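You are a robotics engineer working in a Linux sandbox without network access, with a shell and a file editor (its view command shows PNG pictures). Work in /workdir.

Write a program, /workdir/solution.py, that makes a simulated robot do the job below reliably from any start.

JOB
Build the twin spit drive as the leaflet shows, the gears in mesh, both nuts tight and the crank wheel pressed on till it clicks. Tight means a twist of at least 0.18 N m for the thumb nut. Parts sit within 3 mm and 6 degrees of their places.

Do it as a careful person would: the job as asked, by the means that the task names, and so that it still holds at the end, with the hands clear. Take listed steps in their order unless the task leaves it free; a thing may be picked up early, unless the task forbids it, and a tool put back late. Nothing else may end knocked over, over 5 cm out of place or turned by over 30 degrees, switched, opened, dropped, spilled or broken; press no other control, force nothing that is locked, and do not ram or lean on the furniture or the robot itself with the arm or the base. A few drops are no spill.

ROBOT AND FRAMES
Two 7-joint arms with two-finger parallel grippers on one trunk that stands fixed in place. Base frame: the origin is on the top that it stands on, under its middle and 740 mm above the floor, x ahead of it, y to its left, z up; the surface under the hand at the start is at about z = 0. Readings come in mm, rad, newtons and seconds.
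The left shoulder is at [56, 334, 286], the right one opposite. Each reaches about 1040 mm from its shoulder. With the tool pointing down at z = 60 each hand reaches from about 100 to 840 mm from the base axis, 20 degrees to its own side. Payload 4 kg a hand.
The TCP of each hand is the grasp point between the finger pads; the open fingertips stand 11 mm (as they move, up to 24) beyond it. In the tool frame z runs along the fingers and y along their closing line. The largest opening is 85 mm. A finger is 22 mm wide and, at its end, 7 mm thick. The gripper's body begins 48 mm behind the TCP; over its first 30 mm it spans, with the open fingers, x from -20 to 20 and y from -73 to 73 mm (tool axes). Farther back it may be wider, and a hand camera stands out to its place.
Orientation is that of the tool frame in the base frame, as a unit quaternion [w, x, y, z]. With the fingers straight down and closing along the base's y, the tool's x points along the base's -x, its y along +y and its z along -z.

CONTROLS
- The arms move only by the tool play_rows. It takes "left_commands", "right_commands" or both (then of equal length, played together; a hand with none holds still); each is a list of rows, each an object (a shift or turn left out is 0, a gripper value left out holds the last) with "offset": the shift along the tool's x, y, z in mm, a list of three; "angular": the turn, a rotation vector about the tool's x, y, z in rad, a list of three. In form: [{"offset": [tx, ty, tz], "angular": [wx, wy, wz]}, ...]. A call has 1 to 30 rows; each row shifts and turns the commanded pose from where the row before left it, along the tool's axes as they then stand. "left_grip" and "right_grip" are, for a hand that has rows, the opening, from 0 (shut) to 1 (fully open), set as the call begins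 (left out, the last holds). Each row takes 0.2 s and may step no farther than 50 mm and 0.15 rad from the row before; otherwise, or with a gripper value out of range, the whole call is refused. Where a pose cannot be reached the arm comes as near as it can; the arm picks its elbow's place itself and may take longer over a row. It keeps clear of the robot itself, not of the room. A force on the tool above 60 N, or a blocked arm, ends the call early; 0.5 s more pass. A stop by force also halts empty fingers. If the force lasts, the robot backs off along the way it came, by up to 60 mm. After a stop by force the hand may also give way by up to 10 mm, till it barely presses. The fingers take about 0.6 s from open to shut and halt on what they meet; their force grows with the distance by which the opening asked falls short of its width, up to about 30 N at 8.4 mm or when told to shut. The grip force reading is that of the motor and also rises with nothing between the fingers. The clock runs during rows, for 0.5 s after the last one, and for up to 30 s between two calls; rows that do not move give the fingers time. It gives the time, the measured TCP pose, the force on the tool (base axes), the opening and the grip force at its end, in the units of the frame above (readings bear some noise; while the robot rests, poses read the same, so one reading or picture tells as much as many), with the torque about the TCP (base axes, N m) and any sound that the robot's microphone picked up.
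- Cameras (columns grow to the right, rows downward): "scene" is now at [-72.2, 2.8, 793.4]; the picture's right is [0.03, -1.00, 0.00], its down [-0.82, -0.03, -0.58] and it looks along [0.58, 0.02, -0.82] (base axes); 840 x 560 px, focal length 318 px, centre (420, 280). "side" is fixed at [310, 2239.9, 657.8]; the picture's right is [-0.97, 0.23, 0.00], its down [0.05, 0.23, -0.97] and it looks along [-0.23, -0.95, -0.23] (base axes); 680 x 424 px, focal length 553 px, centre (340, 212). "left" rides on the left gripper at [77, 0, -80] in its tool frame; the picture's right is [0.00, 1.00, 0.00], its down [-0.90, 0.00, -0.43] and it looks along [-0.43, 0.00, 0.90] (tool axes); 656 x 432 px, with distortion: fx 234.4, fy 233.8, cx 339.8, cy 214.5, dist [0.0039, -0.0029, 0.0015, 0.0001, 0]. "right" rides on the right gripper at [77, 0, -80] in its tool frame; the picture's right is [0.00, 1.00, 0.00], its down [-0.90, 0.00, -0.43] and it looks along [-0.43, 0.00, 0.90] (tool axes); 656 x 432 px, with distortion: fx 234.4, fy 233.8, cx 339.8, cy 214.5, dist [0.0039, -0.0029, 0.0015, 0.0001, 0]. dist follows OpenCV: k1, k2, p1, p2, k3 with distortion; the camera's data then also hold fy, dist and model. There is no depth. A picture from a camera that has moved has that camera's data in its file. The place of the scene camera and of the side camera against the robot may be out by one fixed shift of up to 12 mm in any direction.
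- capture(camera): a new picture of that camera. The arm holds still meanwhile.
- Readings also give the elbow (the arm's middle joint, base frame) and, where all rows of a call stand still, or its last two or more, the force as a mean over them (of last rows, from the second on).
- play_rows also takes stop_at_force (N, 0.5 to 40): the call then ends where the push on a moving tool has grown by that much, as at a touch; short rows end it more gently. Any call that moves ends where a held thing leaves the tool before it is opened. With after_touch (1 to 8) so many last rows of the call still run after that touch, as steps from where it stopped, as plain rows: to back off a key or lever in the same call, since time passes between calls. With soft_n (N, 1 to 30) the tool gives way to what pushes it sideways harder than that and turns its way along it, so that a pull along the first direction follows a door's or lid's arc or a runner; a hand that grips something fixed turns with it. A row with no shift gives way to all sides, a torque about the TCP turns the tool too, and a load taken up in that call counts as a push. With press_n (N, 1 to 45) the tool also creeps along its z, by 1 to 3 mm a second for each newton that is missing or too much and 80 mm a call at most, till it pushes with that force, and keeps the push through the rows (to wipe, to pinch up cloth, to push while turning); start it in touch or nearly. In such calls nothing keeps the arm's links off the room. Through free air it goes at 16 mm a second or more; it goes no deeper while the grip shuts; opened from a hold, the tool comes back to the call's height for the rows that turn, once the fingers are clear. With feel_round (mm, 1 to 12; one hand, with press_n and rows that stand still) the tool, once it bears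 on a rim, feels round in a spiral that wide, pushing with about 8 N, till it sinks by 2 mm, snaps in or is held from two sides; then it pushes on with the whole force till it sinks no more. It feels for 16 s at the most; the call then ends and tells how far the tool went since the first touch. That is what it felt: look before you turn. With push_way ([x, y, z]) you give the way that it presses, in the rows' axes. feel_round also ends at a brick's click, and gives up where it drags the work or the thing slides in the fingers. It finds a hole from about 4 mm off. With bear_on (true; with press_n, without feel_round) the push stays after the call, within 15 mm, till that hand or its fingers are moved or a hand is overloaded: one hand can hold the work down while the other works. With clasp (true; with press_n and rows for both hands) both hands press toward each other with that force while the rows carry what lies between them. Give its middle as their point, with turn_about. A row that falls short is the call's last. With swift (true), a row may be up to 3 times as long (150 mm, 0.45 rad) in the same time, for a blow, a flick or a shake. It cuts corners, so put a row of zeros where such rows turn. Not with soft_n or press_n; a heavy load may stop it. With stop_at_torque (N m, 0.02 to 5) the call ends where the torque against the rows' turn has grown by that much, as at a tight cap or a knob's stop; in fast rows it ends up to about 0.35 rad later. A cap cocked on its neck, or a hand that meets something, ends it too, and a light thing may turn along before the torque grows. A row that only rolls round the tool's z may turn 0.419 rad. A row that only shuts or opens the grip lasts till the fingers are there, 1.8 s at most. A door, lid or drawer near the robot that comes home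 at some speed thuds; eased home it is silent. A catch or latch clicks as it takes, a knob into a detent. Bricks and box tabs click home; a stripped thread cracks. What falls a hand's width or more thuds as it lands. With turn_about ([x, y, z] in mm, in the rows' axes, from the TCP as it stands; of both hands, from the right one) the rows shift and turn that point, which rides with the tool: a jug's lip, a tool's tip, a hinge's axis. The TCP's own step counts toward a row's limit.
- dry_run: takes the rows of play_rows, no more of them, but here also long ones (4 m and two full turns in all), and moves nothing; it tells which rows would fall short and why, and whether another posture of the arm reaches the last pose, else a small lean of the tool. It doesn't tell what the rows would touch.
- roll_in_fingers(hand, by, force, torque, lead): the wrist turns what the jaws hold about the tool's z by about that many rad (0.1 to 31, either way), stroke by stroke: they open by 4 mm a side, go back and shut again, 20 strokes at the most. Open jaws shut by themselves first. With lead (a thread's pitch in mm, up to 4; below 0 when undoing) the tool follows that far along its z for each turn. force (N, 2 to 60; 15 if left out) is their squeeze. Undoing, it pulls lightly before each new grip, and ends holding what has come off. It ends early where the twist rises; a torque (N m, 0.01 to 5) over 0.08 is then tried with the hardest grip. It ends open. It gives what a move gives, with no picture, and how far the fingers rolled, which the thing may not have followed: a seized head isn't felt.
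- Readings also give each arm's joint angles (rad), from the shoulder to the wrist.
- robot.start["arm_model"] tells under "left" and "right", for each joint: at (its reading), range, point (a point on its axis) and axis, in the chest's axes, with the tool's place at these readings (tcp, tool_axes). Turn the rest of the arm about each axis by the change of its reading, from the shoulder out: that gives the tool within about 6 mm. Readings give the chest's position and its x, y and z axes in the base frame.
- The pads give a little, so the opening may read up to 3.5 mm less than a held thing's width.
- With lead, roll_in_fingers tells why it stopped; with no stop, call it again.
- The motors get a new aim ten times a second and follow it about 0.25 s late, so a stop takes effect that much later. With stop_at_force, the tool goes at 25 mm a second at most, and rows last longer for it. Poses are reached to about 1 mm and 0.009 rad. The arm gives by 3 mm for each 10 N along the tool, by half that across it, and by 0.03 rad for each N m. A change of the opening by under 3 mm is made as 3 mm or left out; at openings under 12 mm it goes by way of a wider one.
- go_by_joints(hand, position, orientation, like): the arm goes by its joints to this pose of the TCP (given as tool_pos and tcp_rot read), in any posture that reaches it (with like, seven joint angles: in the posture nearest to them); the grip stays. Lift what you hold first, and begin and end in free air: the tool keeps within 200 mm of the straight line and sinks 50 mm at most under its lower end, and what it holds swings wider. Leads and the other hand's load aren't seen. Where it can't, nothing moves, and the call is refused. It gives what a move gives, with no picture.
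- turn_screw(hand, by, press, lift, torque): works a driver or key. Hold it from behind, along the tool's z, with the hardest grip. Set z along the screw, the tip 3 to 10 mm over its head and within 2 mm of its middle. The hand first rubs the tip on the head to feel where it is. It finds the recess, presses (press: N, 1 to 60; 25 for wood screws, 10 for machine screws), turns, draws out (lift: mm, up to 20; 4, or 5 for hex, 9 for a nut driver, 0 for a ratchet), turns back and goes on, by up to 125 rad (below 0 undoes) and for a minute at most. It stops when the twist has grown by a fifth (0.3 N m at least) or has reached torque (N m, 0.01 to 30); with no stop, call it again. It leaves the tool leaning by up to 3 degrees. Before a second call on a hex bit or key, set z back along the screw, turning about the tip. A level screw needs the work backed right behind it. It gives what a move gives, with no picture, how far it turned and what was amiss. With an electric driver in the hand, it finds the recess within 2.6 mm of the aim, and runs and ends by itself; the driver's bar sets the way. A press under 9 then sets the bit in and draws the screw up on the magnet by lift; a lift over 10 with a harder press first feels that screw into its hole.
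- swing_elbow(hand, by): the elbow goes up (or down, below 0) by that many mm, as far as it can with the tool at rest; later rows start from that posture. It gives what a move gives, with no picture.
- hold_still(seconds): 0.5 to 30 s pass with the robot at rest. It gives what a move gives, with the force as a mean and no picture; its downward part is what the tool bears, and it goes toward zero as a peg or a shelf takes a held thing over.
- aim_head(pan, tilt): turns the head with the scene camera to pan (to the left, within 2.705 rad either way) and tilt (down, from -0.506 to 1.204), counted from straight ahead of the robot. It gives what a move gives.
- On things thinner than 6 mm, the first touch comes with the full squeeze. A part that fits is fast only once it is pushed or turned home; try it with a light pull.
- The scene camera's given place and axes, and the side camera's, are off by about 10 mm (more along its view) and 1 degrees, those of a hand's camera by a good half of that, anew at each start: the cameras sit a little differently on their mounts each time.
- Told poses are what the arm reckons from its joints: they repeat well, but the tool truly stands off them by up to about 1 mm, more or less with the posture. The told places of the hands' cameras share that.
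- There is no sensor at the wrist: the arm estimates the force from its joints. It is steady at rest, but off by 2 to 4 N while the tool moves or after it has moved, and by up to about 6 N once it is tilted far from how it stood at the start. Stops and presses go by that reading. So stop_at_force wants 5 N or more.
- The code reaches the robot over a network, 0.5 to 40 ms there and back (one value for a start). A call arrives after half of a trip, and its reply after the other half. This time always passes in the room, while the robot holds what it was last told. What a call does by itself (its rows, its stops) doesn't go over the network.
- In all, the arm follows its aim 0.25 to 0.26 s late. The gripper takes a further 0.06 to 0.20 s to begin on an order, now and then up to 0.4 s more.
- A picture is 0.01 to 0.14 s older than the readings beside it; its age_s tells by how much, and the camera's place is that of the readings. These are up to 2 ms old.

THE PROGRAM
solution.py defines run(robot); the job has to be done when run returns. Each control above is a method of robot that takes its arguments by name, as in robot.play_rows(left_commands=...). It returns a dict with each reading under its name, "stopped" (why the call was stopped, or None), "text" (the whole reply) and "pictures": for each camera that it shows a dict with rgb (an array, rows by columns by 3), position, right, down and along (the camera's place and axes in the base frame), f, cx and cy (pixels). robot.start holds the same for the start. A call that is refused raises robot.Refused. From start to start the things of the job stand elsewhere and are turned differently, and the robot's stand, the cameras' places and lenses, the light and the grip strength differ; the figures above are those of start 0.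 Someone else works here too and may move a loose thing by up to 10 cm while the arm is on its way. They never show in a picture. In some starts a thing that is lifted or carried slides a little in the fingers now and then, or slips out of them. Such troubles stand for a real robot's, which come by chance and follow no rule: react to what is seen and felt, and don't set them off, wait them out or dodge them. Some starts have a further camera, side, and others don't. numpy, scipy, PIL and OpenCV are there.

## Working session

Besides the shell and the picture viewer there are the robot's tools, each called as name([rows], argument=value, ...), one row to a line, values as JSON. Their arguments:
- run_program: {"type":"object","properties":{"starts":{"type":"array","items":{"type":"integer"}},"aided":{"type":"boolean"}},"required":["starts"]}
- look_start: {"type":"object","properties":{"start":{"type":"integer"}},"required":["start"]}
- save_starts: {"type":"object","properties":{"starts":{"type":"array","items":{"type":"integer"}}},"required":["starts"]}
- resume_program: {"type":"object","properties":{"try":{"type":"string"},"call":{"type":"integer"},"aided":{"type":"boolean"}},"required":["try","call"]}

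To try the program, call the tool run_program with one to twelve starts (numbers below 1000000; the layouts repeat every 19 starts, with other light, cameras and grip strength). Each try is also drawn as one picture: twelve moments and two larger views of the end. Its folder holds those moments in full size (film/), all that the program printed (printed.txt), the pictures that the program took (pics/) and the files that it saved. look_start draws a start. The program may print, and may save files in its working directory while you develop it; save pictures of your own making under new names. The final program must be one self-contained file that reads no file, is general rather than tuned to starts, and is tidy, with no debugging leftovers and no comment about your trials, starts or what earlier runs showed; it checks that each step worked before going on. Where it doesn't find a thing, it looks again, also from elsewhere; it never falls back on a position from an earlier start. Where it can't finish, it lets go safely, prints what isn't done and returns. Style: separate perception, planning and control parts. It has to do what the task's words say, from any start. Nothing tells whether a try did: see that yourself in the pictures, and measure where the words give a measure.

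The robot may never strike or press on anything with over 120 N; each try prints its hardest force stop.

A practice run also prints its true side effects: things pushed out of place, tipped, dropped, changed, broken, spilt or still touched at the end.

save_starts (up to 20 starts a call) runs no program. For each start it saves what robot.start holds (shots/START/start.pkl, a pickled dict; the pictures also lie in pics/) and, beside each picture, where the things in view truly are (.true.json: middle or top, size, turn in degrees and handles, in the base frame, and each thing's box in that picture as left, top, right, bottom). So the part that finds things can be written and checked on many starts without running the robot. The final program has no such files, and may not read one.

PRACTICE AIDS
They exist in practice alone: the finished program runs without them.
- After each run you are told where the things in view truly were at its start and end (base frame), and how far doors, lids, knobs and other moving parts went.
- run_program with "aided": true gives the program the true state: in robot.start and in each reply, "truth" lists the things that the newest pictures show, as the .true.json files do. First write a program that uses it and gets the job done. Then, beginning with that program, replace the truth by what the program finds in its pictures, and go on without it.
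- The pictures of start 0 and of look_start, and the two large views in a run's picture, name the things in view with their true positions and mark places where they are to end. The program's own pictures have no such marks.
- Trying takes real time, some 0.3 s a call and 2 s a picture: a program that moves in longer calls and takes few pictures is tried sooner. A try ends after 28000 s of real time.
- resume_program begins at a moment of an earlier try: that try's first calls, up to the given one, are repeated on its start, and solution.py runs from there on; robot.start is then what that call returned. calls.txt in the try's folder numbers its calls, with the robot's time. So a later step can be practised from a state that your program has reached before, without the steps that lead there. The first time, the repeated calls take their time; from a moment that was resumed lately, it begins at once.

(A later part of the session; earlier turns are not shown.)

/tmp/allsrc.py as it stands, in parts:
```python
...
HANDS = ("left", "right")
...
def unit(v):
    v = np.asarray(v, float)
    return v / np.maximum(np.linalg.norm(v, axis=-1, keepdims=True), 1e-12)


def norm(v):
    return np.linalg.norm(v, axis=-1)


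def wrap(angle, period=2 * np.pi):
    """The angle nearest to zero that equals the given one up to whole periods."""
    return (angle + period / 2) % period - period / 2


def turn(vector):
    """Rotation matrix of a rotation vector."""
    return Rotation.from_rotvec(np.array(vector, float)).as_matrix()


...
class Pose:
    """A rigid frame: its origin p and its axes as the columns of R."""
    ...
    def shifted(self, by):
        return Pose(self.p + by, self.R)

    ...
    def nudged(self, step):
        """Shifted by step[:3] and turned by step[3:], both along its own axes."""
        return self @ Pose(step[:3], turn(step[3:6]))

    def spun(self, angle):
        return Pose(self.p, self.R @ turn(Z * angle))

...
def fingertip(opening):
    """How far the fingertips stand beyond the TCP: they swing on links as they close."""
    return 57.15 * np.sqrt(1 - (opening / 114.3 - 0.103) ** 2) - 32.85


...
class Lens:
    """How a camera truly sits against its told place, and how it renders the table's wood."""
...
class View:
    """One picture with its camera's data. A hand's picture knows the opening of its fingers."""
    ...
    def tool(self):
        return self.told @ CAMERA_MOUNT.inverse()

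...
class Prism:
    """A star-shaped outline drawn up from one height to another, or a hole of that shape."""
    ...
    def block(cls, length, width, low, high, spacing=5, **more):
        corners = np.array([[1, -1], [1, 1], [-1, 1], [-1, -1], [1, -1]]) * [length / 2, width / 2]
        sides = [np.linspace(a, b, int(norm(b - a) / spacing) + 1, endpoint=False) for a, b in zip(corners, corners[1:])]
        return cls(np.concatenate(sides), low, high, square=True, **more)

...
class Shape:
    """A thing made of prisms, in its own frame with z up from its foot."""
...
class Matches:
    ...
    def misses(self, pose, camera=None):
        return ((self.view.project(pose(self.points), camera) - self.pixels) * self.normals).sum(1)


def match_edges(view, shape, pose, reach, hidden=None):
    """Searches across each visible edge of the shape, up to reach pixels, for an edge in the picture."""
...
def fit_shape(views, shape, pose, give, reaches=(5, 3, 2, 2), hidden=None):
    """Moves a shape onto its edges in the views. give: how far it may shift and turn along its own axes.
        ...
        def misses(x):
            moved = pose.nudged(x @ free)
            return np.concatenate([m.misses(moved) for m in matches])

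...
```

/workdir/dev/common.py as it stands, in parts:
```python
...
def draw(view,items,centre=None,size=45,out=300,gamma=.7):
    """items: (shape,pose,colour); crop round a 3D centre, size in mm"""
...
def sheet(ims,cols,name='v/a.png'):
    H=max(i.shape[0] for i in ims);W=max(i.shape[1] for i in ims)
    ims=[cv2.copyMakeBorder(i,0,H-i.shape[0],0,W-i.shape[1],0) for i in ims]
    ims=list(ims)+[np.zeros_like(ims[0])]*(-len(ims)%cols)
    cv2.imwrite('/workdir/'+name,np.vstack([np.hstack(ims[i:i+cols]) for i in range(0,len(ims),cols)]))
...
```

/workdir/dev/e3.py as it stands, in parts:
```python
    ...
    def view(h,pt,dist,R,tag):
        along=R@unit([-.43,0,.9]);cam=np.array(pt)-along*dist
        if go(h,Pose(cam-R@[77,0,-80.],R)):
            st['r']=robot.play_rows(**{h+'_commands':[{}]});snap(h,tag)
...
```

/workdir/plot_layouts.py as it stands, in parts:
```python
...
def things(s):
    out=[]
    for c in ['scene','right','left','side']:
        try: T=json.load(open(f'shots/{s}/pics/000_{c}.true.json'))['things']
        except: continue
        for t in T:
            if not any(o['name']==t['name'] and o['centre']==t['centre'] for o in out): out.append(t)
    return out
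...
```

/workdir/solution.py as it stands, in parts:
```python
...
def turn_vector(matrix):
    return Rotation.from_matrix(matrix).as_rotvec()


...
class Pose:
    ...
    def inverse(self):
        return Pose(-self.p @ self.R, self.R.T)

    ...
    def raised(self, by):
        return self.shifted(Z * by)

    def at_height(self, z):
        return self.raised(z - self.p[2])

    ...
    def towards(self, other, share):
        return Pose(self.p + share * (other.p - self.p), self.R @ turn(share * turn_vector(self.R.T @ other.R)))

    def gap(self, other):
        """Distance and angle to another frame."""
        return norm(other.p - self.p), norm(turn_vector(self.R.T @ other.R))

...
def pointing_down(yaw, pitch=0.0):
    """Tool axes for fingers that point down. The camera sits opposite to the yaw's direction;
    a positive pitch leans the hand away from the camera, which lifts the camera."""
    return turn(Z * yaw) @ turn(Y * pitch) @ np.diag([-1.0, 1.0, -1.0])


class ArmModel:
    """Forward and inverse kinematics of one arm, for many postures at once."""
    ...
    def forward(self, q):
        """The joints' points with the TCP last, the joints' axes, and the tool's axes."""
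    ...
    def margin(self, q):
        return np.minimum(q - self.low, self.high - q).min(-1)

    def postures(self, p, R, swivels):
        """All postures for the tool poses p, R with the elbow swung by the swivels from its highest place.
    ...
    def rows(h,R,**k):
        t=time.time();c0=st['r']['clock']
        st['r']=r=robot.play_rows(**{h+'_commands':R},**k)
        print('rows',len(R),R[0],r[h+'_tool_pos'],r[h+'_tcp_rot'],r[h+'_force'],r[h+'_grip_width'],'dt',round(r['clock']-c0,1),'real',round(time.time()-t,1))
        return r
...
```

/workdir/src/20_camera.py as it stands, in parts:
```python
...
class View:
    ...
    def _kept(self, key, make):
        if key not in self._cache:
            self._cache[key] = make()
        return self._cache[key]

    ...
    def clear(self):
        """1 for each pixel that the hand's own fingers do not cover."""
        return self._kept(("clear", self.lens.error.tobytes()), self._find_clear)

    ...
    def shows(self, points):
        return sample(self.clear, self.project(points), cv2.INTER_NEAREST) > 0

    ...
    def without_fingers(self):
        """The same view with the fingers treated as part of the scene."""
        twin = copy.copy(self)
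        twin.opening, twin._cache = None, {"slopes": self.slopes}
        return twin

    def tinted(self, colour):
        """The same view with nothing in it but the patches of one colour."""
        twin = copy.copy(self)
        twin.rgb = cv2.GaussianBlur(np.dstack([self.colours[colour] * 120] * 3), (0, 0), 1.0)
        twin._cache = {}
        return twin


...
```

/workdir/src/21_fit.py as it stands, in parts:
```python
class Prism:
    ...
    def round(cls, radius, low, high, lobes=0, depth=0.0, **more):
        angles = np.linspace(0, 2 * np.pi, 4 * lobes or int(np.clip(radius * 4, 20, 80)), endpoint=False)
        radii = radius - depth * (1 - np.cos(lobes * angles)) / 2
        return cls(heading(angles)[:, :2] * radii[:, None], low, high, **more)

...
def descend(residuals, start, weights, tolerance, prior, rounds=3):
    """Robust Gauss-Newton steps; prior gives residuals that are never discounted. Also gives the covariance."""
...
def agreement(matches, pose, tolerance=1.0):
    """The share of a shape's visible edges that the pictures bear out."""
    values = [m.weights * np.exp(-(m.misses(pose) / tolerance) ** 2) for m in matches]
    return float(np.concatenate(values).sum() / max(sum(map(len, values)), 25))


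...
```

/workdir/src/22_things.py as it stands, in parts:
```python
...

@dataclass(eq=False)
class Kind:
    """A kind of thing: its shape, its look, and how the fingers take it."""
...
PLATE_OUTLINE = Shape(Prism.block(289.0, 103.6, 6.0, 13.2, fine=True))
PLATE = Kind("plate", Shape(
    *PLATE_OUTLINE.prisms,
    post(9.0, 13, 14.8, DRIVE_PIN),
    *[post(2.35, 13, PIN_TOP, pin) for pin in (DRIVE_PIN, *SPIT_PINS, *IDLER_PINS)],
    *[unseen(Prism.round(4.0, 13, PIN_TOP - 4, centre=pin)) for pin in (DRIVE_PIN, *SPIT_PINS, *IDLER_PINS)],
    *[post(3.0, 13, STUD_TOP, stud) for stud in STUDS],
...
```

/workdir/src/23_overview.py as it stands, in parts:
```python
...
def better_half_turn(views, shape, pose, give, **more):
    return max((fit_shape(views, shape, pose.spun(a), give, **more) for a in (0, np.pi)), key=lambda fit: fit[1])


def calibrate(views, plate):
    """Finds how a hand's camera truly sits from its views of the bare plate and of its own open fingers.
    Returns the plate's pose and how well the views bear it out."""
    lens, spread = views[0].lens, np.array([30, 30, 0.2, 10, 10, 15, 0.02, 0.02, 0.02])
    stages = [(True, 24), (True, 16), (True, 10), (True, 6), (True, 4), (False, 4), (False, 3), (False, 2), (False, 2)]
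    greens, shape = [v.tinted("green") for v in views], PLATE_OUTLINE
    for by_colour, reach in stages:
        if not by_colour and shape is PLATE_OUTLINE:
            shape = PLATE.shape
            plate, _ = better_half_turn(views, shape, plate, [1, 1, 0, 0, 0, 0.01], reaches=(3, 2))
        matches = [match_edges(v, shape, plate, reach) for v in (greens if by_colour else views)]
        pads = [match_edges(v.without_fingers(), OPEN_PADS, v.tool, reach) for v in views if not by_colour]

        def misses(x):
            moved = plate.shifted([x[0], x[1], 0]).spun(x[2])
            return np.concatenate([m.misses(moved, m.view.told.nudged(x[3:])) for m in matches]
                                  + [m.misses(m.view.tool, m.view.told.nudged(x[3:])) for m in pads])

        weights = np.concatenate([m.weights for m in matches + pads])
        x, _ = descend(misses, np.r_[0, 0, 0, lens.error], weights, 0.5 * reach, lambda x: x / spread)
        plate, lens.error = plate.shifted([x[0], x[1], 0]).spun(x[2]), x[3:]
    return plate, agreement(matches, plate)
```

View /workdir/v/a.png

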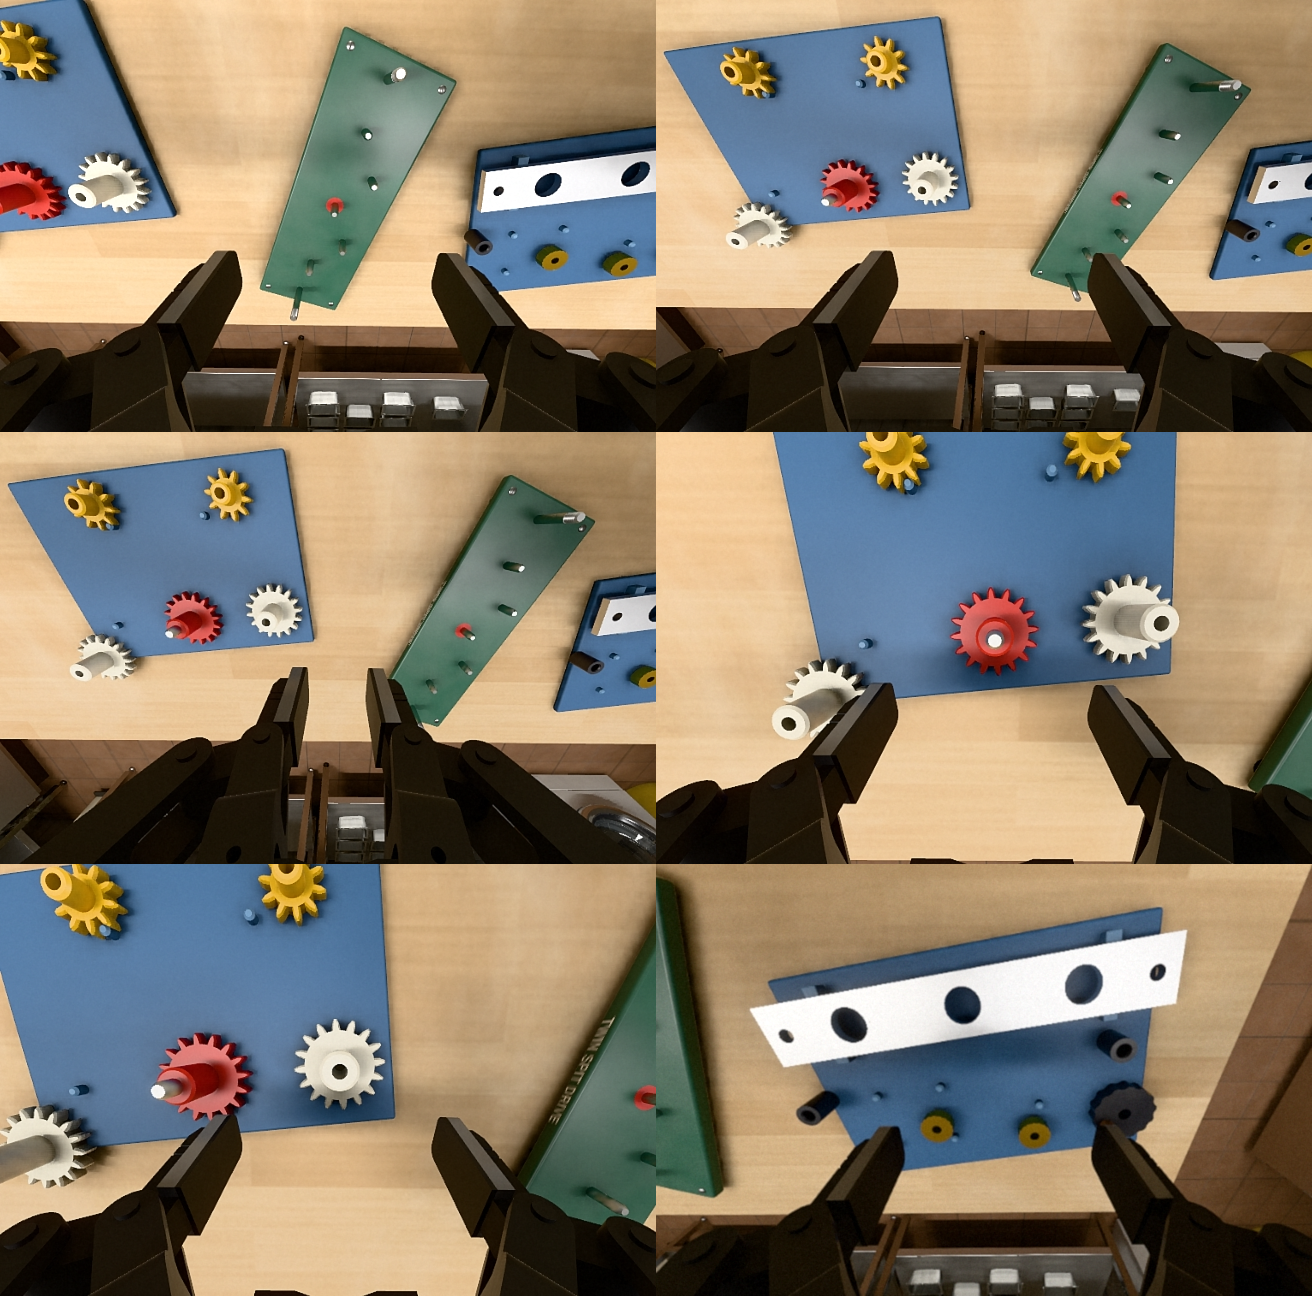

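```bash
cd /workdir; cat > dev/c4.py <<'E'
from common import *
S=pickle.load(open('runs/004_start16/shots.pkl','rb'))
L={'right':Lens(),'left':Lens()}
L['right'].error=np.array([-.34,5.2,12.9,-.014,.011,-.014]);L['left'].error=np.array([-1.8,3.2,9.2,.004,.008,.003])
ims=[]
for i in (12,15,31):
    tag,c,r,st=S[i]
    op=st[c+'_grip_width']
    v=View(r['pictures'][c],L[c],None)
    half=op/2;tip=fingertip(op)
    sh=Shape(*[Prism.block(22,7.4,tip-37.5,tip,spacing=1,centre=(0,y)) for y in(-half-3.7,half+3.7)])
    print(op,tip)
    for y in(-half,half):
        ims.append(draw(v,[(sh,v.tool,(0,255,255))],v.tool([0,y,0]),size=28,out=480,gamma=.45))
sheet(ims,3)
E
python3 dev/c4.py
```

```text
85.0 11.031322409397596
28.1 23.713936844932384
85.0 11.031322409397596
```

View /workdir/v/a.png

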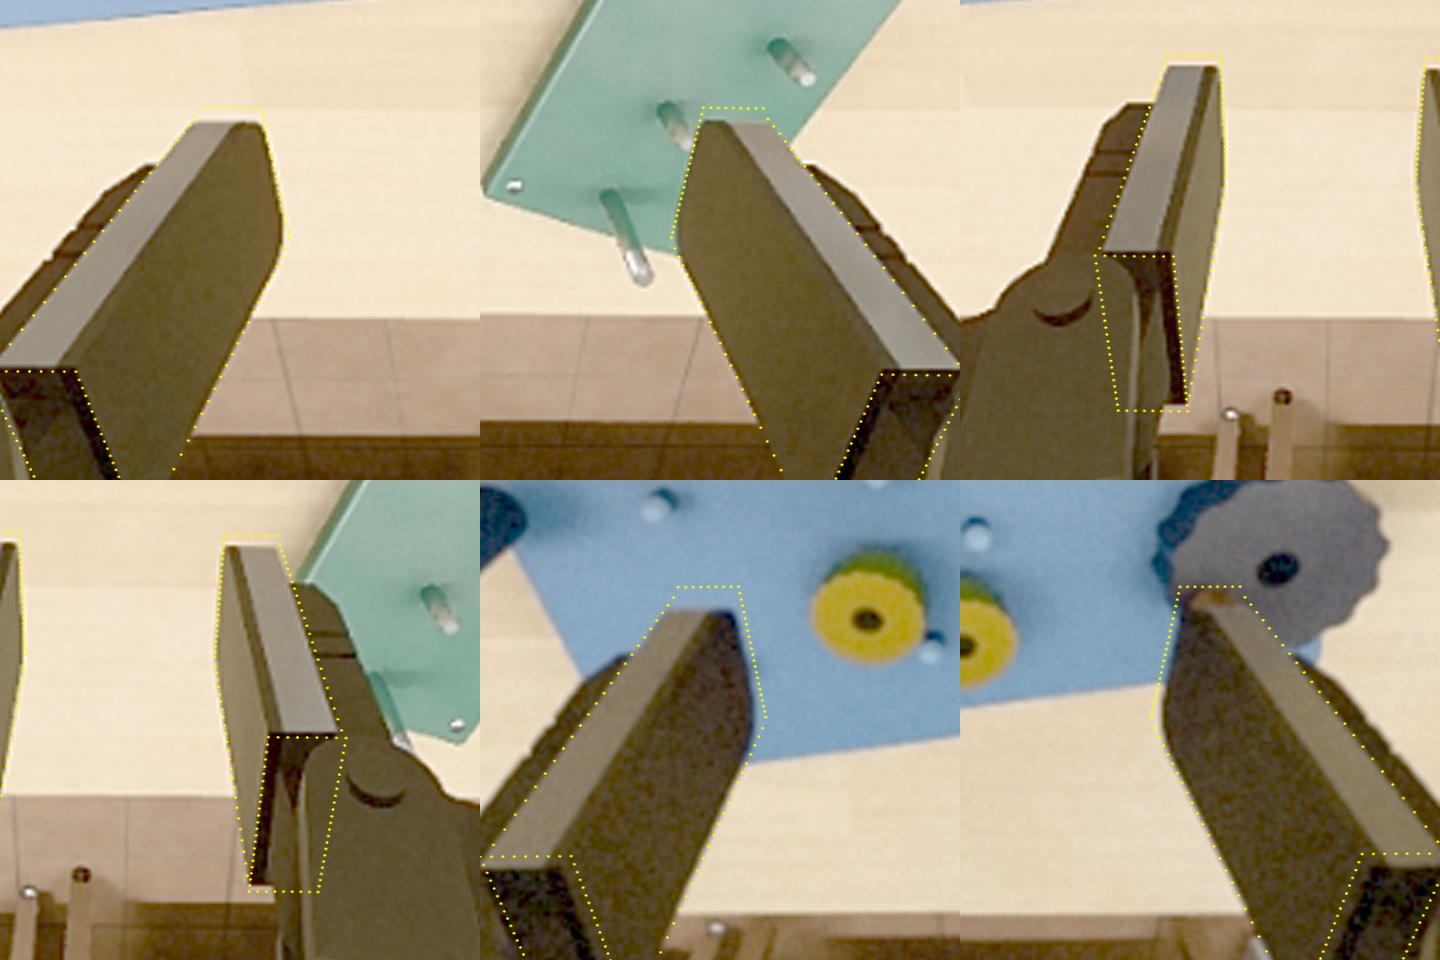

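```bash
cd /workdir; cat > dev/m5.py <<'E'
from common import *
S=pickle.load(open('runs/004_start16/shots.pkl','rb'))
L={'right':Lens(),'left':Lens()}
L['right'].error=np.array([-.34,5.2,12.9,-.014,.011,-.014])
class Wires:
    def __init__(s,segs):
        s.p=np.concatenate([np.linspace(a,b,int(norm(np.subtract(b,a))/1.0)+1) for a,b in segs]).astype(float)
        s.t=np.concatenate([np.tile(unit(np.subtract(b,a)),(int(norm(np.subtract(b,a))/1.0)+1,1)) for a,b in segs])
    def edges(s,eye): return s.p,s.t
for i in (0,3,5,12,13,14,15,22,25):
    tag,c,r,st=S[i]
    op=st[c+'_grip_width']
    v=View(r['pictures'][c],L[c],None)
    h=op/2;t=fingertip(op)
    segs={'outer':((11,h+7.4,t-12),(11,h+7.4,t-4),Y),'rear':((-11,h,t-25),(-11,h,t-6),X),'tip':((-6,h,t),(6,h,t),Z),
          'top':((11,h+2,t-37.5),(11,h+6,t-37.5),Z),'nose':((10.5,h+1.5,t-2),(10.5,h+6,t-2),Z),'seam':((11,h+1.9,t-35),(11,h+1.9,t-5),Y),'inner':((11,h,t-35),(11,h,t-5),Y),
          'heel':((-8,h,t-37.5),(8,h,t-37.5),Z)}
    out=[]
    for n,(a,b,d) in segs.items():
        for s in(1,-1):
            m=match_edges(v,Wires([(np.array(a)*[1,s,1],np.array(b)*[1,s,1])]),v.tool,2.0)
            dd=d*[1,s,1]
            e0=m.misses(v.tool);e1=m.misses(v.tool@Pose(dd*.1))
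            out.append('%s %5.2f(%.1f)'%(n if s>0 else '',np.median(-e0/(e1-e0)*.1),m.weights.mean()))
    print(op,' '.join(out))
E
python3 dev/m5.py
```

```text
85.0 outer -0.44(0.6)  -0.47(0.9) rear  0.61(1.0)   0.73(1.0) tip  0.09(1.0)  -0.25(1.0) top  0.56(1.0)   0.49(1.0) nose  0.03(1.0)  -0.20(1.0) seam  0.01(1.0)   0.05(1.0) inner  0.23(0.1)   0.34(0.6) heel  0.15(1.0)   0.10(0.9)
85.0 outer -0.46(1.0)  -0.46(0.9) rear  0.58(1.0)   0.76(1.0) tip  0.14(1.0)  -0.25(1.0) top  0.55(1.0)   0.46(1.0) nose  0.28(1.0)  -0.10(1.0) seam  0.00(1.0)   0.05(1.0) inner  0.27(0.7)   0.36(0.7) heel  0.18(0.9)   0.10(0.8)
85.0 outer -0.51(1.0)  -0.46(0.9) rear  0.58(1.0)   0.69(1.0) tip  0.17(1.0)  -0.23(1.0) top  0.52(1.0)   0.50(1.0) nose  0.11(1.0)  -0.23(1.0) seam -0.02(1.0)   0.07(1.0) inner  0.24(0.8)   0.17(0.2) heel  0.17(0.8)   0.09(0.9)
85.0 outer -0.52(0.8)  -0.48(0.9) rear  0.55(1.0)   0.72(1.0) tip  0.24(1.0)  -0.27(1.0) top  0.54(1.0)   0.47(1.0) nose -0.45(1.0)  -0.20(1.0) seam  0.01(1.0)   0.06(1.0) inner  0.30(0.3)   0.26(0.2) heel  0.19(1.0)   0.09(0.9)
60.1 outer -0.67(0.7)  -0.54(0.9) rear  0.42(1.0)   0.81(1.0) tip  0.44(1.0)  -0.46(1.0) top  0.65(1.0)   0.56(1.0) nose -0.71(1.0)  -0.17(1.0) seam -0.17(1.0)  -0.01(1.0) inner  0.15(0.8)   0.34(0.8) heel  0.28(1.0)   0.04(1.0)
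42.1 outer -0.75(0.8)  -0.54(0.9) rear  0.49(1.0)   1.07(1.0) tip  0.47(0.9)  -0.71(1.0) top  0.78(1.0)   0.66(1.0) nose -0.63(0.9)  -0.17(1.0) seam -0.23(1.0)  -0.04(1.0) inner  0.08(0.9)   0.29(0.9) heel  0.29(0.9)  -0.09(1.0)
28.1 outer -0.84(0.8)  -0.58(0.9) rear  0.60(1.0)   1.54(1.0) tip  0.44(1.0)  -1.54(1.0) top  0.73(1.0)   0.65(1.0) nose -0.07(1.0)   0.03(1.0) seam -0.26(1.0)  -0.07(1.0) inner  0.06(0.9)   0.26(1.0) heel  0.25(1.0)  -0.46(1.0)
85.0 outer -0.46(0.9)  -0.45(0.8) rear  0.60(1.0)   0.81(1.0) tip  0.10(1.0)  -0.31(1.0) top  0.56(1.0)   0.45(1.0) nose  0.01(1.0)  -0.05(1.0) seam  0.01(1.0)   0.09(1.0) inner  0.38(0.6)   0.43(0.6) heel  0.14(1.0)   0.02(1.0)
85.0 outer -0.45(0.9)  -0.46(0.7) rear  0.65(1.0)   0.72(1.0) tip  0.05(1.0)  -0.22(1.0) top  0.55(1.0)   0.46(1.0) nose -0.06(1.0)  -0.44(0.7) seam  0.03(1.0)   0.05(1.0) inner  0.40(0.3)   0.36(0.6) heel  0.11(1.0)   0.06(1.0)
```

```bash
cd /workdir; python3 - <<'E'
import re
s=open('src/21_fit.py').read()
s=s.replace('''@dataclass
class Matches:''','''class Wires:
    """Straight edges that are always in view."""

    def __init__(self, segments):
        lines = [np.linspace(a, b, int(norm(b - a)) + 1) for a, b in np.array(segments, float)]
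        self.points = np.concatenate(lines)
        self.tangents = np.concatenate([np.tile(unit(line[1] - line[0]), (len(line), 1)) for line in lines])

    def edges(self, _eye):
        return self.points, self.tangents


@dataclass
class Matches:''')
open('src/21_fit.py','w').write(s)
s=open('src/22_things.py').read()
s=re.sub(r'OPEN_PADS = .*\n','''

def pad_edges(opening, outline_only):
    """The edges of both finger pads that the hand's camera sees, in the tool frame."""
    edges = [((11, 6.95, -12), (11, 6.95, -4)), ((-10.35, 0, -34), (-10.35, 0, -6)),
             ((-6, 0, 0), (6, 0, 0)), ((10.5, 1.5, -2.1), (10.5, 6, -2.1))]
    if not outline_only:
        edges += [((11, 1.92, -35), (11, 1.92, -5)), ((11, 2, -37), (11, 6, -37)), ((-8, 0, -37.4), (8, 0, -37.4))]
    edges = np.array(edges) + [0, opening / 2, fingertip(opening)]
    return Wires(np.concatenate([edges, edges * [1, -1, 1]]))
''',s)
open('src/22_things.py','w').write(s)
s=open('src/23_overview.py').read()
i=s.index('def calibrate')
s=s[:i]+'''def calibrate(views, plate):
    """Finds how a hand's camera truly sits from its views of the bare plate and of its own open fingers.
    Returns the plate's pose and how well the views bear it out."""
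    lens, spread = views[0].lens, np.array([30, 30, 0.2, 10, 10, 15, 0.02, 0.02, 0.02])
    lens.calibrated, lens.error = False, np.zeros(6)
    bare = [v.without_fingers() for v in views]
    stages = [([v.tinted("green") for v in views], PLATE_OUTLINE, [v.tinted("black") for v in bare], (28, 18, 12, 7, 4)),
              (views, PLATE.shape, bare, (3, 2, 2, 2))]
    for plate_views, shape, pad_views, reaches in stages:
        if shape is PLATE.shape:
            lens.calibrated = True
            plate, _ = better_half_turn(views, shape, plate, [1, 1, 0, 0, 0, 0.01], reaches=(3, 2))
        for reach in reaches:
            matches = [match_edges(v, shape, plate, reach) for v in plate_views]
            pads = [match_edges(twin, pad_edges(v.opening, not lens.calibrated), v.tool, reach)
                    for v, twin in zip(views, pad_views)]

            def misses(x):
                moved = plate.shifted([x[0], x[1], 0]).spun(x[2])
                return np.concatenate([m.misses(moved, m.view.told.nudged(x[3:])) for m in matches]
                                      + [m.misses(m.view.tool, m.view.told.nudged(x[3:])) for m in pads])

            weights = np.concatenate([m.weights for m in matches + pads])
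            x, _ = descend(misses, np.r_[0, 0, 0, lens.error], weights, 0.5 * reach, lambda x: x / spread)
            plate, lens.error = plate.shifted([x[0], x[1], 0]).spun(x[2]), x[3:]
    return plate, min(agreement(matches, plate), agreement(pads[:1], views[0].tool))


'''
open('src/23_overview.py','w').write(s)
s=open('src/20_camera.py').read()
s=s.replace('''self._kept(("clear", self.lens.error.tobytes()), self._find_clear)''','''self._kept(("clear", self.lens.calibrated, self.lens.error.tobytes()), self._find_clear)''')
open('src/20_camera.py','w').write(s)
E
cat > dev/t2.py <<'E'
from common import *
S=pickle.load(open('runs/004_start16/shots.pkl','rb'))
for idx in ([0,3,8],[2,6,9],[0,3],[1,4,7,10],[12],[0],range(12)):
    L=Lens()
    V=[View(S[i][2]['pictures']['right'],L,85.0) for i in idx]
    t=time.time()
    p,a=calibrate(V,Pose([488+8,31-10,0],turn(Z*np.radians(-17))))
    print(list(idx),p.p,round(np.degrees(p.yaw),2),round(a,2),L.error[:3],L.error[3:]*1000,round(time.time()-t,1))
# from start pictures only
import plot_layouts as pl
for s in range(0,38,1):
    st=pickle.load(open(f'shots/{s}/start.pkl','rb'))
    tr=[t for t in pl.things(s) if t['name']=='spit drive plate'][0]
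    for h in HANDS:
        L=Lens();v=View(st['pictures'][h],L,85.0)
        P=Pose(np.array(tr['centre'])*[1,1,0],turn(Z*np.radians(tr['yaw'])))
        if not v.shows(P(PLATE_OUTLINE.corners)).mean()>.7: continue
        p,a=calibrate([v],P.shifted([5,-5,0]))
        print(s,h,p.p-P.p,round(np.degrees(wrap(p.yaw-P.yaw)),1),round(a,2),L.error[:3],L.error[3:]*1000)
E
python3 dev/t2.py
```

```text
[0, 3, 8] [487.662  31.011   0.   ] -20.34 0.77 [-0.31   5.247 12.894] [-13.659  11.354 -13.574] 1.0
[2, 6, 9] [487.782  31.112   0.   ] -20.31 0.79 [-0.356  5.214 12.882] [-14.15   11.825 -13.834] 0.8
[0, 3] [487.503  30.976   0.   ] -20.34 0.79 [-0.401  5.297 12.862] [-12.904  12.14  -13.539] 0.5
[1, 4, 7, 10] [487.838  30.964   0.   ] -20.39 0.84 [-0.193  5.186 12.931] [-14.394  10.657 -12.74 ] 1.1
[12] [487.653  30.889   0.   ] -20.34 0.73 [-0.188  5.204 12.877] [-13.978  10.385 -13.037] 0.3
[0] [491.567  29.086   0.   ] -20.56 0.4 [ 0.32   4.609 13.106] [-21.188   5.697 -11.876] 0.3
[0, 1, 2, 3, 4, 5, 6, 7, 8, 9, 10, 11] [487.77   31.041   0.   ] -20.35 0.81 [-0.288  5.197 12.907] [-14.299  11.311 -13.361] 3.3
0 left [ 0.35  -1.522  0.   ] 0.0 0.64 [-5.172 -0.801 -3.513] [ 2.214 -1.774 -0.785]
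0 right [ 0.57  -3.335  0.   ] 0.8 0.69 [ 1.232 -0.019  0.805] [-11.43    8.892  -9.861]
1 left [-0.076 -2.096  0.   ] -0.1 0.77 [ 2.796 -2.723 -5.948] [-0.404 -4.246 -5.059]
2 left [-0.258  0.19   0.   ] -0.1 0.76 [ 1.755 -1.331  6.913] [-3.198 -0.56  -1.532]
2 right [-0.187 -0.509  0.   ] -0.1 0.68 [-1.327 -6.45  -0.782] [-4.549 -0.321 -7.652]
3 left [ 0.061 -1.251  0.   ] -0.1 0.77 [ 4.75   0.174 -1.483] [ -2.282  -1.841 -12.38 ]
3 right [-0.592  1.765  0.   ] -0.6 0.66 [ 2.592 -2.443  7.691] [4.175 7.686 9.67 ]
4 left [ 0.365 -0.182  0.   ] -0.4 0.72 [4.378 1.183 4.364] [-10.705  10.98  -17.187]
4 right [-1.095 -1.396  0.   ] -0.6 0.74 [ 3.49  -0.246 -9.749] [-8.101 -6.464 -0.273]
5 right [-0.778 -0.169  0.   ] 0.5 0.62 [ 2.486 -1.077  5.391] [ -3.148   6.926 -10.106]
6 left [ 9.226 -8.113  0.   ] -0.3 0.49 [-1.176 -3.483  4.064] [-28.599 -22.542  -6.263]
6 right [-1.045  0.188  0.   ] 0.4 0.65 [-5.452 -0.247 10.291] [-17.811  17.436  -8.879]
7 left [ 4.476 -0.579  0.   ] 0.2 0.68 [ 2.409 -0.585 -4.029] [-9.35  -4.193 -1.547]
7 right [0.984 0.645 0.   ] -0.2 0.66 [-1.766 -7.212 -5.532] [-7.433  4.691 -1.209]
8 left [0.419 0.175 0.   ] 0.1 0.74 [-2.082  1.822  7.86 ] [-21.697  -2.168   5.344]
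8 right [-0.4   -1.592  0.   ] 0.1 0.77 [-1.29   1.997  4.028] [-15.076  10.72    2.826]
9 left [-0.469 -0.7    0.   ] -0.8 0.75 [-2.665 -3.636  3.829] [-6.328 -6.857 13.209]
9 right [-0.076 -1.31   0.   ] 0.5 0.72 [-3.009  0.823 -7.671] [  4.463  -4.231 -12.66 ]
10 left [-1.183 -1.503  0.   ] -0.2 0.74 [ 1.17   1.525 -5.532] [ -3.354 -13.754  -0.845]
10 right [2.109 1.128 0.   ] -0.6 0.66 [ 1.819 -2.342  1.526] [-17.813   0.009  17.452]
11 left [ 1.071 -0.34   0.   ] 0.1 0.82 [ 2.266  3.345 -6.055] [-4.913 -1.79   0.884]
11 right [-1.252  0.251  0.   ] 0.3 0.67 [ -0.926   1.966 -10.902] [-6.543 13.117 -1.709]
12 right [-1.198 -0.431  0.   ] 0.0 0.78 [ 0.883  2.956 10.37 ] [3.09  0.786 0.806]
13 left [0.534 0.029 0.   ] -0.4 0.8 [ 4.523  2.07  -0.223] [-1.164  8.349  9.348]
13 right [ 0.099 -0.29   0.   ] -0.6 0.79 [0.938 4.201 9.222] [ 5.118 -2.579  8.065]
14 left [ 0.801 -0.075  0.   ] -0.1 0.78 [-1.364  0.75  -2.854] [-2.682 11.181 -1.924]
14 right [ 0.359 -0.758  0.   ] -0.1 0.81 [-0.03  -4.921  6.314] [-2.818  4.853 -1.959]
15 left [ 0.045 -1.321  0.   ] -0.1 0.78 [ 0.654 -1.036  6.259] [ 1.41  -2.236 -0.539]
15 right [ 0.418 -2.132  0.   ] 0.0 0.8 [-2.842 -0.14  -1.149] [  1.549   1.537 -11.557]
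16 left [ 0.642 -0.65   0.   ] -0.6 0.69 [-1.446  2.055 10.476] [-0.694  5.823  3.232]
16 right [-0.301 -0.23   0.   ] -0.4 0.78 [-0.205  5.136 12.906] [-14.912  10.609 -12.826]
17 left [ 1.489 -1.542  0.   ] -0.0 0.69 [-1.263 -1.799 15.164] [-15.341 -13.089  -0.885]
18 left [-11.556  -8.525   0.   ] -1.3 0.46 [ 3.559  5.167 -2.491] [ 14.366 -26.997  19.302]
18 right [ 2.226 -0.488  0.   ] 0.2 0.67 [-1.273 -2.392 -3.787] [-7.461 -1.332 -3.483]
19 left [-1.502 -0.089  0.   ] 0.1 0.67 [ 2.32   1.432 -6.699] [-1.827 -8.567  0.638]
19 right [17.379  4.359  0.   ] 1.1 0.43 [-0.095 -6.754  0.935] [-57.756  15.297   1.698]
20 left [ 0.734 -0.181  0.   ] 0.0 0.79 [-0.478 -1.48  -4.106] [-13.032   0.75   -0.898]
21 left [-1.464  0.929  0.   ] -0.2 0.59 [8.104 4.992 1.914] [-6.43  -6.974 11.739]
21 right [-1.415 -0.395  0.   ] 0.5 0.64 [3.21  3.596 0.622] [-9.205  1.474 -6.139]
22 left [ 0.377 -1.266  0.   ] -0.4 0.74 [ 0.944 -4.54  -5.942] [  0.495 -14.594   0.878]
22 right [ 0.019 -1.269  0.   ] -0.1 0.81 [ 2.05  -0.435  2.042] [-0.404 10.39  -0.674]
23 left [0.719 1.305 0.   ] -0.1 0.75 [2.534 0.608 3.512] [-2.286 -1.611 -2.183]
23 right [-0.448 -0.283  0.   ] 0.4 0.7 [-3.126 -2.357  9.157] [ -9.629   6.38  -13.97 ]
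24 left [-1.984 -2.564  0.   ] 0.3 0.69 [-1.93   5.849  7.445] [-0.967 -0.734 -3.942]
24 right [-1.087 -0.261  0.   ] 0.5 0.67 [-0.036 -4.339 -1.489] [-5.002  6.122 -4.032]
25 left [0.042 0.071 0.   ] -0.5 0.64 [ 2.933 -0.63   2.845] [ 0.65  -1.552 -9.305]
25 right [ 0.964 -0.032  0.   ] -0.5 0.65 [-2.503  2.635 -4.762] [-6.959 -3.069 -6.759]
26 left [3.404 0.572 0.   ] 0.2 0.68 [ 4.264 -2.961  0.249] [ -9.208  -8.484 -13.262]
26 right [ 0.52  -0.624  0.   ] -0.3 0.77 [ 1.364  2.548 -1.582] [-1.313  2.607  0.241]
27 left [1.616 0.197 0.   ] 0.3 0.77 [ 0.023 -0.436 16.184] [-13.806  -1.87    7.87 ]
27 right [ 1.319 -0.534  0.   ] 0.6 0.63 [-1.444 -0.395  5.269] [-10.522  11.366   9.256]
28 left [13.323 -0.078  0.   ] 3.0 0.4 [-3.517  3.321  8.588] [ -2.221  13.288 -43.308]
28 right [ 3.422 -3.606  0.   ] -0.2 0.66 [ 0.273 -0.891 -2.315] [-22.455   1.564  -9.585]
29 left [-0.192 -0.477  0.   ] -0.2 0.75 [-0.298  1.008  4.031] [-0.164 -7.493  2.647]
29 right [-0.859  1.431  0.   ] 0.0 0.66 [ 2.211  3.795 -2.546] [ 8.789 -7.605  0.62 ]
30 left [-1.011  0.158  0.   ] -0.0 0.7 [-0.156 -4.476 -5.54 ] [-16.535   1.194 -10.069]
30 right [ 0.026 -0.623  0.   ] 0.6 0.68 [ 3.772 -0.899 10.73 ] [2.061 7.881 1.834]
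31 right [-1.739 -0.986  0.   ] 0.1 0.79 [ 1.2   -3.586  1.774] [-3.757  8.364  1.882]
33 left [-25.874  -1.767   0.   ] -3.4 0.32 [ 8.741 -1.955  1.823] [  1.454 -34.821  56.812]
33 right [-0.477 -0.103  0.   ] -0.0 0.75 [-2.445  1.411 -6.178] [-4.987  8.648  0.731]
34 left [ 0.172 -0.6    0.   ] 0.2 0.74 [ 2.714 -5.015  2.789] [-6.237  6.557 -0.765]
34 right [ 0.748 -0.054  0.   ] 0.2 0.59 [ 1.081  1.79  -9.142] [ 0.581  2.315 -3.467]
35 left [-0.036  0.971  0.   ] -0.1 0.76 [-0.921  3.024  4.226] [-5.069  1.987  1.235]
35 right [ 1.358 -1.015  0.   ] -0.5 0.7 [-3.136 -0.042 -7.002] [-5.646 -3.562  3.391]
36 left [ 0.62  -1.461  0.   ] 0.3 0.74 [4.298 3.356 6.309] [-4.09  -0.391 -9.108]
37 left [-0.126  1.29   0.   ] 0.2 0.68 [-2.388 -0.937 -8.494] [-2.913  2.415  6.272]
37 right [ 0.271 -0.37   0.   ] 0.0 0.78 [ 0.365 -4.286  1.889] [ 1.403 -4.992 -2.058]
```

```bash
cd /workdir; cat > dev/explib2.py <<'E'
import time,pickle
np.set_printoptions(precision=2,suppress=True,linewidth=150)
def q2R(q): return Rotation.from_quat([q[1],q[2],q[3],q[0]]).as_matrix()
def R2q(R):
    q=Rotation.from_matrix(R).as_quat(); return [float(q[3]),float(q[0]),float(q[1]),float(q[2])]
class Lab:
    def __init__(s,robot):
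        s.robot=robot;s.r=dict(robot.start);s.shots=[];s.L={h:Lens() for h in HANDS}
        S=robot.start
        m=S.get('arm_model') or pickle.load(open('/workdir/shots/16/start.pkl','rb'))['arm_model']
        s.A={h:ArmModel(m[h],Pose(S['chest position'])) for h in HANDS}
    def call(s,n,**k):
        r=getattr(s.robot,n)(**k);s.r.update(r);return r
    def pose(s,h): return Pose(s.r[h+'_tool_pos'],q2R(s.r[h+'_tcp_rot']))
    def go(s,h,P):
        A=s.A[h];q0=np.array(s.r[h+'_joint angles'])
        q,w=A.postures(P.p[None],P.R[None],np.linspace(-.6,.6,5))
        el=A.forward(q)[0][:,3,2]
        c=-el/30+np.abs(q-q0)[:,:6].sum(1)*.3+(A.margin(q)<.2)*10+(q[:,1]<0)*5+(q[:,5]<0)*5
        s.call('go_by_joints',hand=h,position=P.p.tolist(),orientation=R2q(P.R),like=q[c.argmin()].tolist())
    def move(s,h,*Ps,step=30,still=1,grip=None,**k):
        cur=s.pose(h);rows=[]
        for P in Ps:
            d,a=cur.gap(P);n=max(1,int(np.ceil(max(d/step,a/.14))))
            dl=[cur.towards(P,i/n) for i in range(n+1)]
            for a,b in zip(dl,dl[1:]):
                e=a.inverse()@b;rows.append({'offset':e.p.tolist(),'angular':turn_vector(e.R).tolist()})
            cur=P
        rows+=[{}]*still
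        if grip is not None:k[h+'_grip']=float(grip/85)
        for i in range(0,len(rows),30):
            r=s.call('play_rows',**{h+'_commands':rows[i:i+30]},**k)
            if r['stopped']:break
        return r
    def grip(s,h,w): return s.call('play_rows',**{h+'_commands':[{}],h+'_grip':float(w/85)})
    def say(s,h,tag,r=None):
        print(tag,np.array(s.r[h+'_tool_pos']),'F',s.r[h+'_force'],'M',s.r[h+'_moment'],'w',s.r[h+'_grip_width'],s.r[h+'_finger_force'],'t',s.r['clock'],s.r['stopped'] or '', [l for l in s.r['text'].split('\n') if not l.startswith(('left_','right_','clock','chest','head','truth'))][:4] if r else '')
    def look(s,h,tag):
        r=s.robot.capture(camera=h);s.shots.append((tag,h,r,{k:v for k,v in s.r.items() if k not in('pictures','arm_model')}))
        return View(r['pictures'][h],s.L[h],s.r[h+'_grip_width'])
    def save(s): pickle.dump(s.shots,open('shots.pkl','wb'))
E
cat > dev/e4.py <<'E'
def run(robot):
    B=Lab(robot);T=robot.start['truth'];g=lambda n:[t for t in T if t['name']==n]
    t=g('spit drive plate')[0];P0=Pose(np.array(t['centre'])*[1,1,0],turn(Z*np.radians(t['yaw'])))
    plate={}
    for h in HANDS: plate[h],a=calibrate([View(robot.start['pictures'][h],B.L[h],85.)],P0);print(h,plate[h].p,a)
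    B.go('left',Pose([450,420,300],pointing_down(0)))
    h='right';B.go(h,Pose([500,0,170],pointing_down(P0.yaw)))
    V=[B.look(h,'plate')];B.move(h,Pose([480,30,170],pointing_down(P0.yaw+1.3)));V.append(B.look(h,'plate'))
    P,a=calibrate(V,plate[h]);print(P.p,np.degrees(P.yaw),a)
    yaw=P.yaw
    try:
      for kind,t,pin in[(DRIVE_GEAR,g('drive gear')[0],DRIVE_PIN),(SPIT_GEAR,g('spit gear')[0],SPIT_PINS[0]),(SPIT_GEAR,g('spit gear')[1],SPIT_PINS[1]),(IDLER,g('idler gear')[0],IDLER_PINS[0]),(IDLER,g('idler gear')[1],IDLER_PINS[1])]:
        c=np.array(t['centre']);c[2]=10
        R=pointing_down(yaw)
        B.move(h,Pose([*c[:2],130],R),grip=kind.width+22)
        v=B.look(h,'hover '+kind.name)
        fits=[fit_shape([v],kind.shape,Pose(c).spun(kind.period*k/3),[2,2,0,0,0,.1]) for k in range(3)]
        part,a=max(fits,key=lambda f:f[1]);print(kind.name,part.p,a)
        lev=kind.grip_levels[0];G=Pose(part.p+Z*(lev+fingertip(kind.width)),R)
        B.move(h,G.raised(30),still=0);B.move(h,G,step=10);B.say(h,' at grasp')
        r=B.grip(h,0);B.say(h,' shut',r)
        held=B.pose(h).inverse()@part
        B.move(h,G.raised(20),G.at_height(120),step=20)
        goal=Pose(P([*pin,PLATE_TOP]),part.R)@held.inverse()
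        B.move(h,goal.at_height(120),goal.raised(30))
        v=B.look(h,'held '+kind.name)
        f,a=fit_shape([v],kind.shape,v.tool@held,[2,2,1,.03,.03,.1]);held2=v.tool.inverse()@f
        print(' held',held.p,held2.p,np.degrees(held.gap(held2)[1]),a,np.degrees(f.tilt))
        goal=Pose(P([*pin,PLATE_TOP]),goal.R@held2.R);goal=Pose(goal.p-B.pose(h).R@held2.p,B.pose(h).R)
        B.move(h,goal.raised(25));B.say(h,' above')
        print(' off',(B.pose(h).p-goal.p))
        r=B.move(h,B.pose(h).raised(-29),step=3,still=0,stop_at_force=8);B.say(h,' down',r);print(' left',B.pose(h).p-goal.p)
        B.look(h,'down '+kind.name)
        for k in range(6):
            if B.pose(h).p[2]-goal.p[2]<3:break
            B.move(h,B.pose(h).raised(2).spun(.15))
            r=B.move(h,B.pose(h).at_height(goal.p[2]-3),step=3,still=0,stop_at_force=8);B.say(h,' again',r);print(' left',B.pose(h).p-goal.p)
        r=B.grip(h,kind.width+14);B.say(h,' open',r)
        B.move(h,B.pose(h).raised(20),B.pose(h).at_height(130),step=20)
        B.look(h,'placed '+kind.name)
    finally: B.save()
E
cat src/*.py dev/explib2.py dev/e4.py > solution.py
```

```text
(no output)
```

run_program(starts=[16], aided=true)

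```text
start 16: the program ran to its end; ended at 112 s after 75 calls; force stops 0; side effects: none; picture: runs/006_start16/film.png
truly, at the start (base frame, mm): spit drive plate middle [488.0, 31.0, 30.0], turned -20.0 degrees; spit gear middle [529.0, -404.0, 31.0], turned 41.0 degrees; idler gear middle [366.0, -349.0, 23.0], turned -137.0 degrees; drive gear middle [476.0, -284.0, 35.0], turned 96.0 degrees; idler gear middle [356.0, -222.0, 22.0], turned -27.0 degrees; spit gear middle [466.0, -192.0, 31.0], turned 96.0 degrees; spacer sleeve middle [523.0, 184.0, 23.0], turned -116.0 degrees; spacer sleeve middle [472.0, 416.0, 23.0], turned 101.0 degrees; bearing bridge middle [443.0, 307.0, 24.0], turned 99.0 degrees; thumb nut middle [554.0, 362.0, 17.0], turned -35.0 degrees; thumb nut middle [546.0, 278.0, 17.0], turned 22.0 degrees; crank wheel middle [533.0, 437.0, 27.0], turned -53.0 degrees; bridge board middle [500.0, 316.0, 10.0], turned 99.0 degrees; gear board middle [427.0, -290.0, 9.0], turned 96.0 degrees; spit drive leaflet middle [180.0, 24.0, 133.0], turned 86.0 degrees
truly, at the end (base frame, mm): spit drive plate middle [488.0, 31.0, 30.0], turned -20.0 degrees; spit gear middle [560.0, 0.0, 36.0], turned 37.0 degrees; idler gear middle [532.0, 36.0, 27.0], turned -142.0 degrees; drive gear middle [487.0, 27.0, 40.0], turned 99.0 degrees; idler gear middle [458.0, 63.0, 27.0], turned -27.0 degrees; spit gear middle [413.0, 54.0, 36.0], turned 94.0 degrees; spacer sleeve middle [523.0, 184.0, 23.0], turned -116.0 degrees; spacer sleeve middle [472.0, 416.0, 23.0], turned 101.0 degrees; bearing bridge middle [443.0, 307.0, 24.0], turned 99.0 degrees; thumb nut middle [554.0, 362.0, 17.0], turned -35.0 degrees; thumb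 nut middle [546.0, 278.0, 17.0], turned 22.0 degrees; crank wheel middle [533.0, 437.0, 27.0], turned -53.0 degrees; spit drive leaflet middle [180.0, 24.0, 133.0], turned 86.0 degrees; bridge board middle [500.0, 316.0, 10.0], turned 99.0 degrees; gear board middle [427.0, -290.0, 9.0], turned 96.0 degrees; plate board middle [305.0, 210.0, -177.0], turned 90.0 degrees
e, as far along as the tool got ["right joints allow a turn about the tool's z of: [5.76, -1.92]", "stopped in row 10 (right hand): the force on the tool changed by as much as was asked; the commanded pose now lies on the row's line, as far along as the tool got"]
 left [-0.16  0.43  0.64]
 open [411.9  55.   52. ] F [0.5, 0.2, 0.4] M [-0.13, 0.15, 0.12] w 36.3 0.0 t 74.2  ["right joints allow a turn about the tool's z of: [5.76, -1.92]"]
idler gear [ 364.47 -348.21   10.  ] 0.7218210258546041
 at grasp [ 364.1 -348.2   46.3] F [1.0, -1.4, 0.5] M [-0.04, 0.3, 0.02] w 39.8 0.2 t 82.0  
 shut [ 364.1 -348.2   46.3] F [1.1, -1.4, 0.3] M [-0.07, 0.24, 0.04] w 16.8 41.5 t 82.9  ["right joints allow a turn about the tool's z of: [6.283, -1.571]"]
 held [-0.45 -0.   36.3 ] [-0.1   0.03 36.53] 3.6040587422496024 0.5581373685417338 0.38537693104325416
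 above [531.8  36.1  76.3] F [-1.3, 0.5, 1.0] M [-0.12, -0.1, 0.14] w 16.4 42.0 t 89.3  
 off [ 0.43  0.15 25.37]
 down [531.8  36.7  50.9] F [-2.1, -0.8, 8.0] M [-0.36, 0.21, 0.01] w 16.4 41.6 t 91.8  ["right joints allow a turn about the tool's z of: [5.76, -1.396]"]
 left [ 0.43  0.75 -0.03]
 open [531.7  36.7  50.9] F [-0.3, 0.8, 1.0] M [-0.28, 0.09, -0.01] w 31.6 0.1 t 93.2  ["right joints allow a turn about the tool's z of: [5.76, -1.396]"]
idler gear [ 355.65 -222.45   10.  ] 0.709445520813887
 at grasp [ 355.  -222.5   45.9] F [-0.3, 0.3, 0.6] M [-0.13, 0.09, -0.07] w 39.4 0.1 t 100.1  
 shut [ 355.6 -222.9   46.4] F [-0.1, 0.6, 0.3] M [-0.19, 0.18, -0.1] w 16.8 42.1 t 101.3  ["right joints allow a turn about the tool's z of: [6.283, -1.92]"]
 held [ 0.27  0.48 36.4 ] [ 0.71 -0.33 36.28] 1.6471207181630956 0.5302080866849477 1.2835610550791101
 above [457.8  63.   76.1] F [0.1, 0.4, -0.3] M [-0.24, 0.2, -0.06] w 16.8 42.1 t 107.1  
 off [-0.55 -0.37 25.41]
 down [458.3  63.5  51.3] F [-0.8, -1.0, 1.0] M [-0.05, 0.08, 0.02] w 16.8 41.7 t 109.9 stopped in row 10 (right hand): the force on the tool changed by as much as was asked; the commanded pose now lies on the row's line, as far along as the tool got ["right joints allow a turn about the tool's z of: [5.76, -1.745]", "stopped in row 10 (right hand): the force on the tool changed by as much as was asked; the commanded pose now lies on the row's line, as far along as the tool got"]
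 left [-0.05  0.13  0.61]
 open [458.2  63.5  51.2] F [-0.7, -0.8, 0.3] M [-0.06, 0.09, 0.0] w 31.6 0.1 t 110.9  ["right joints allow a turn about the tool's z of: [5.76, -1.745]"]
```

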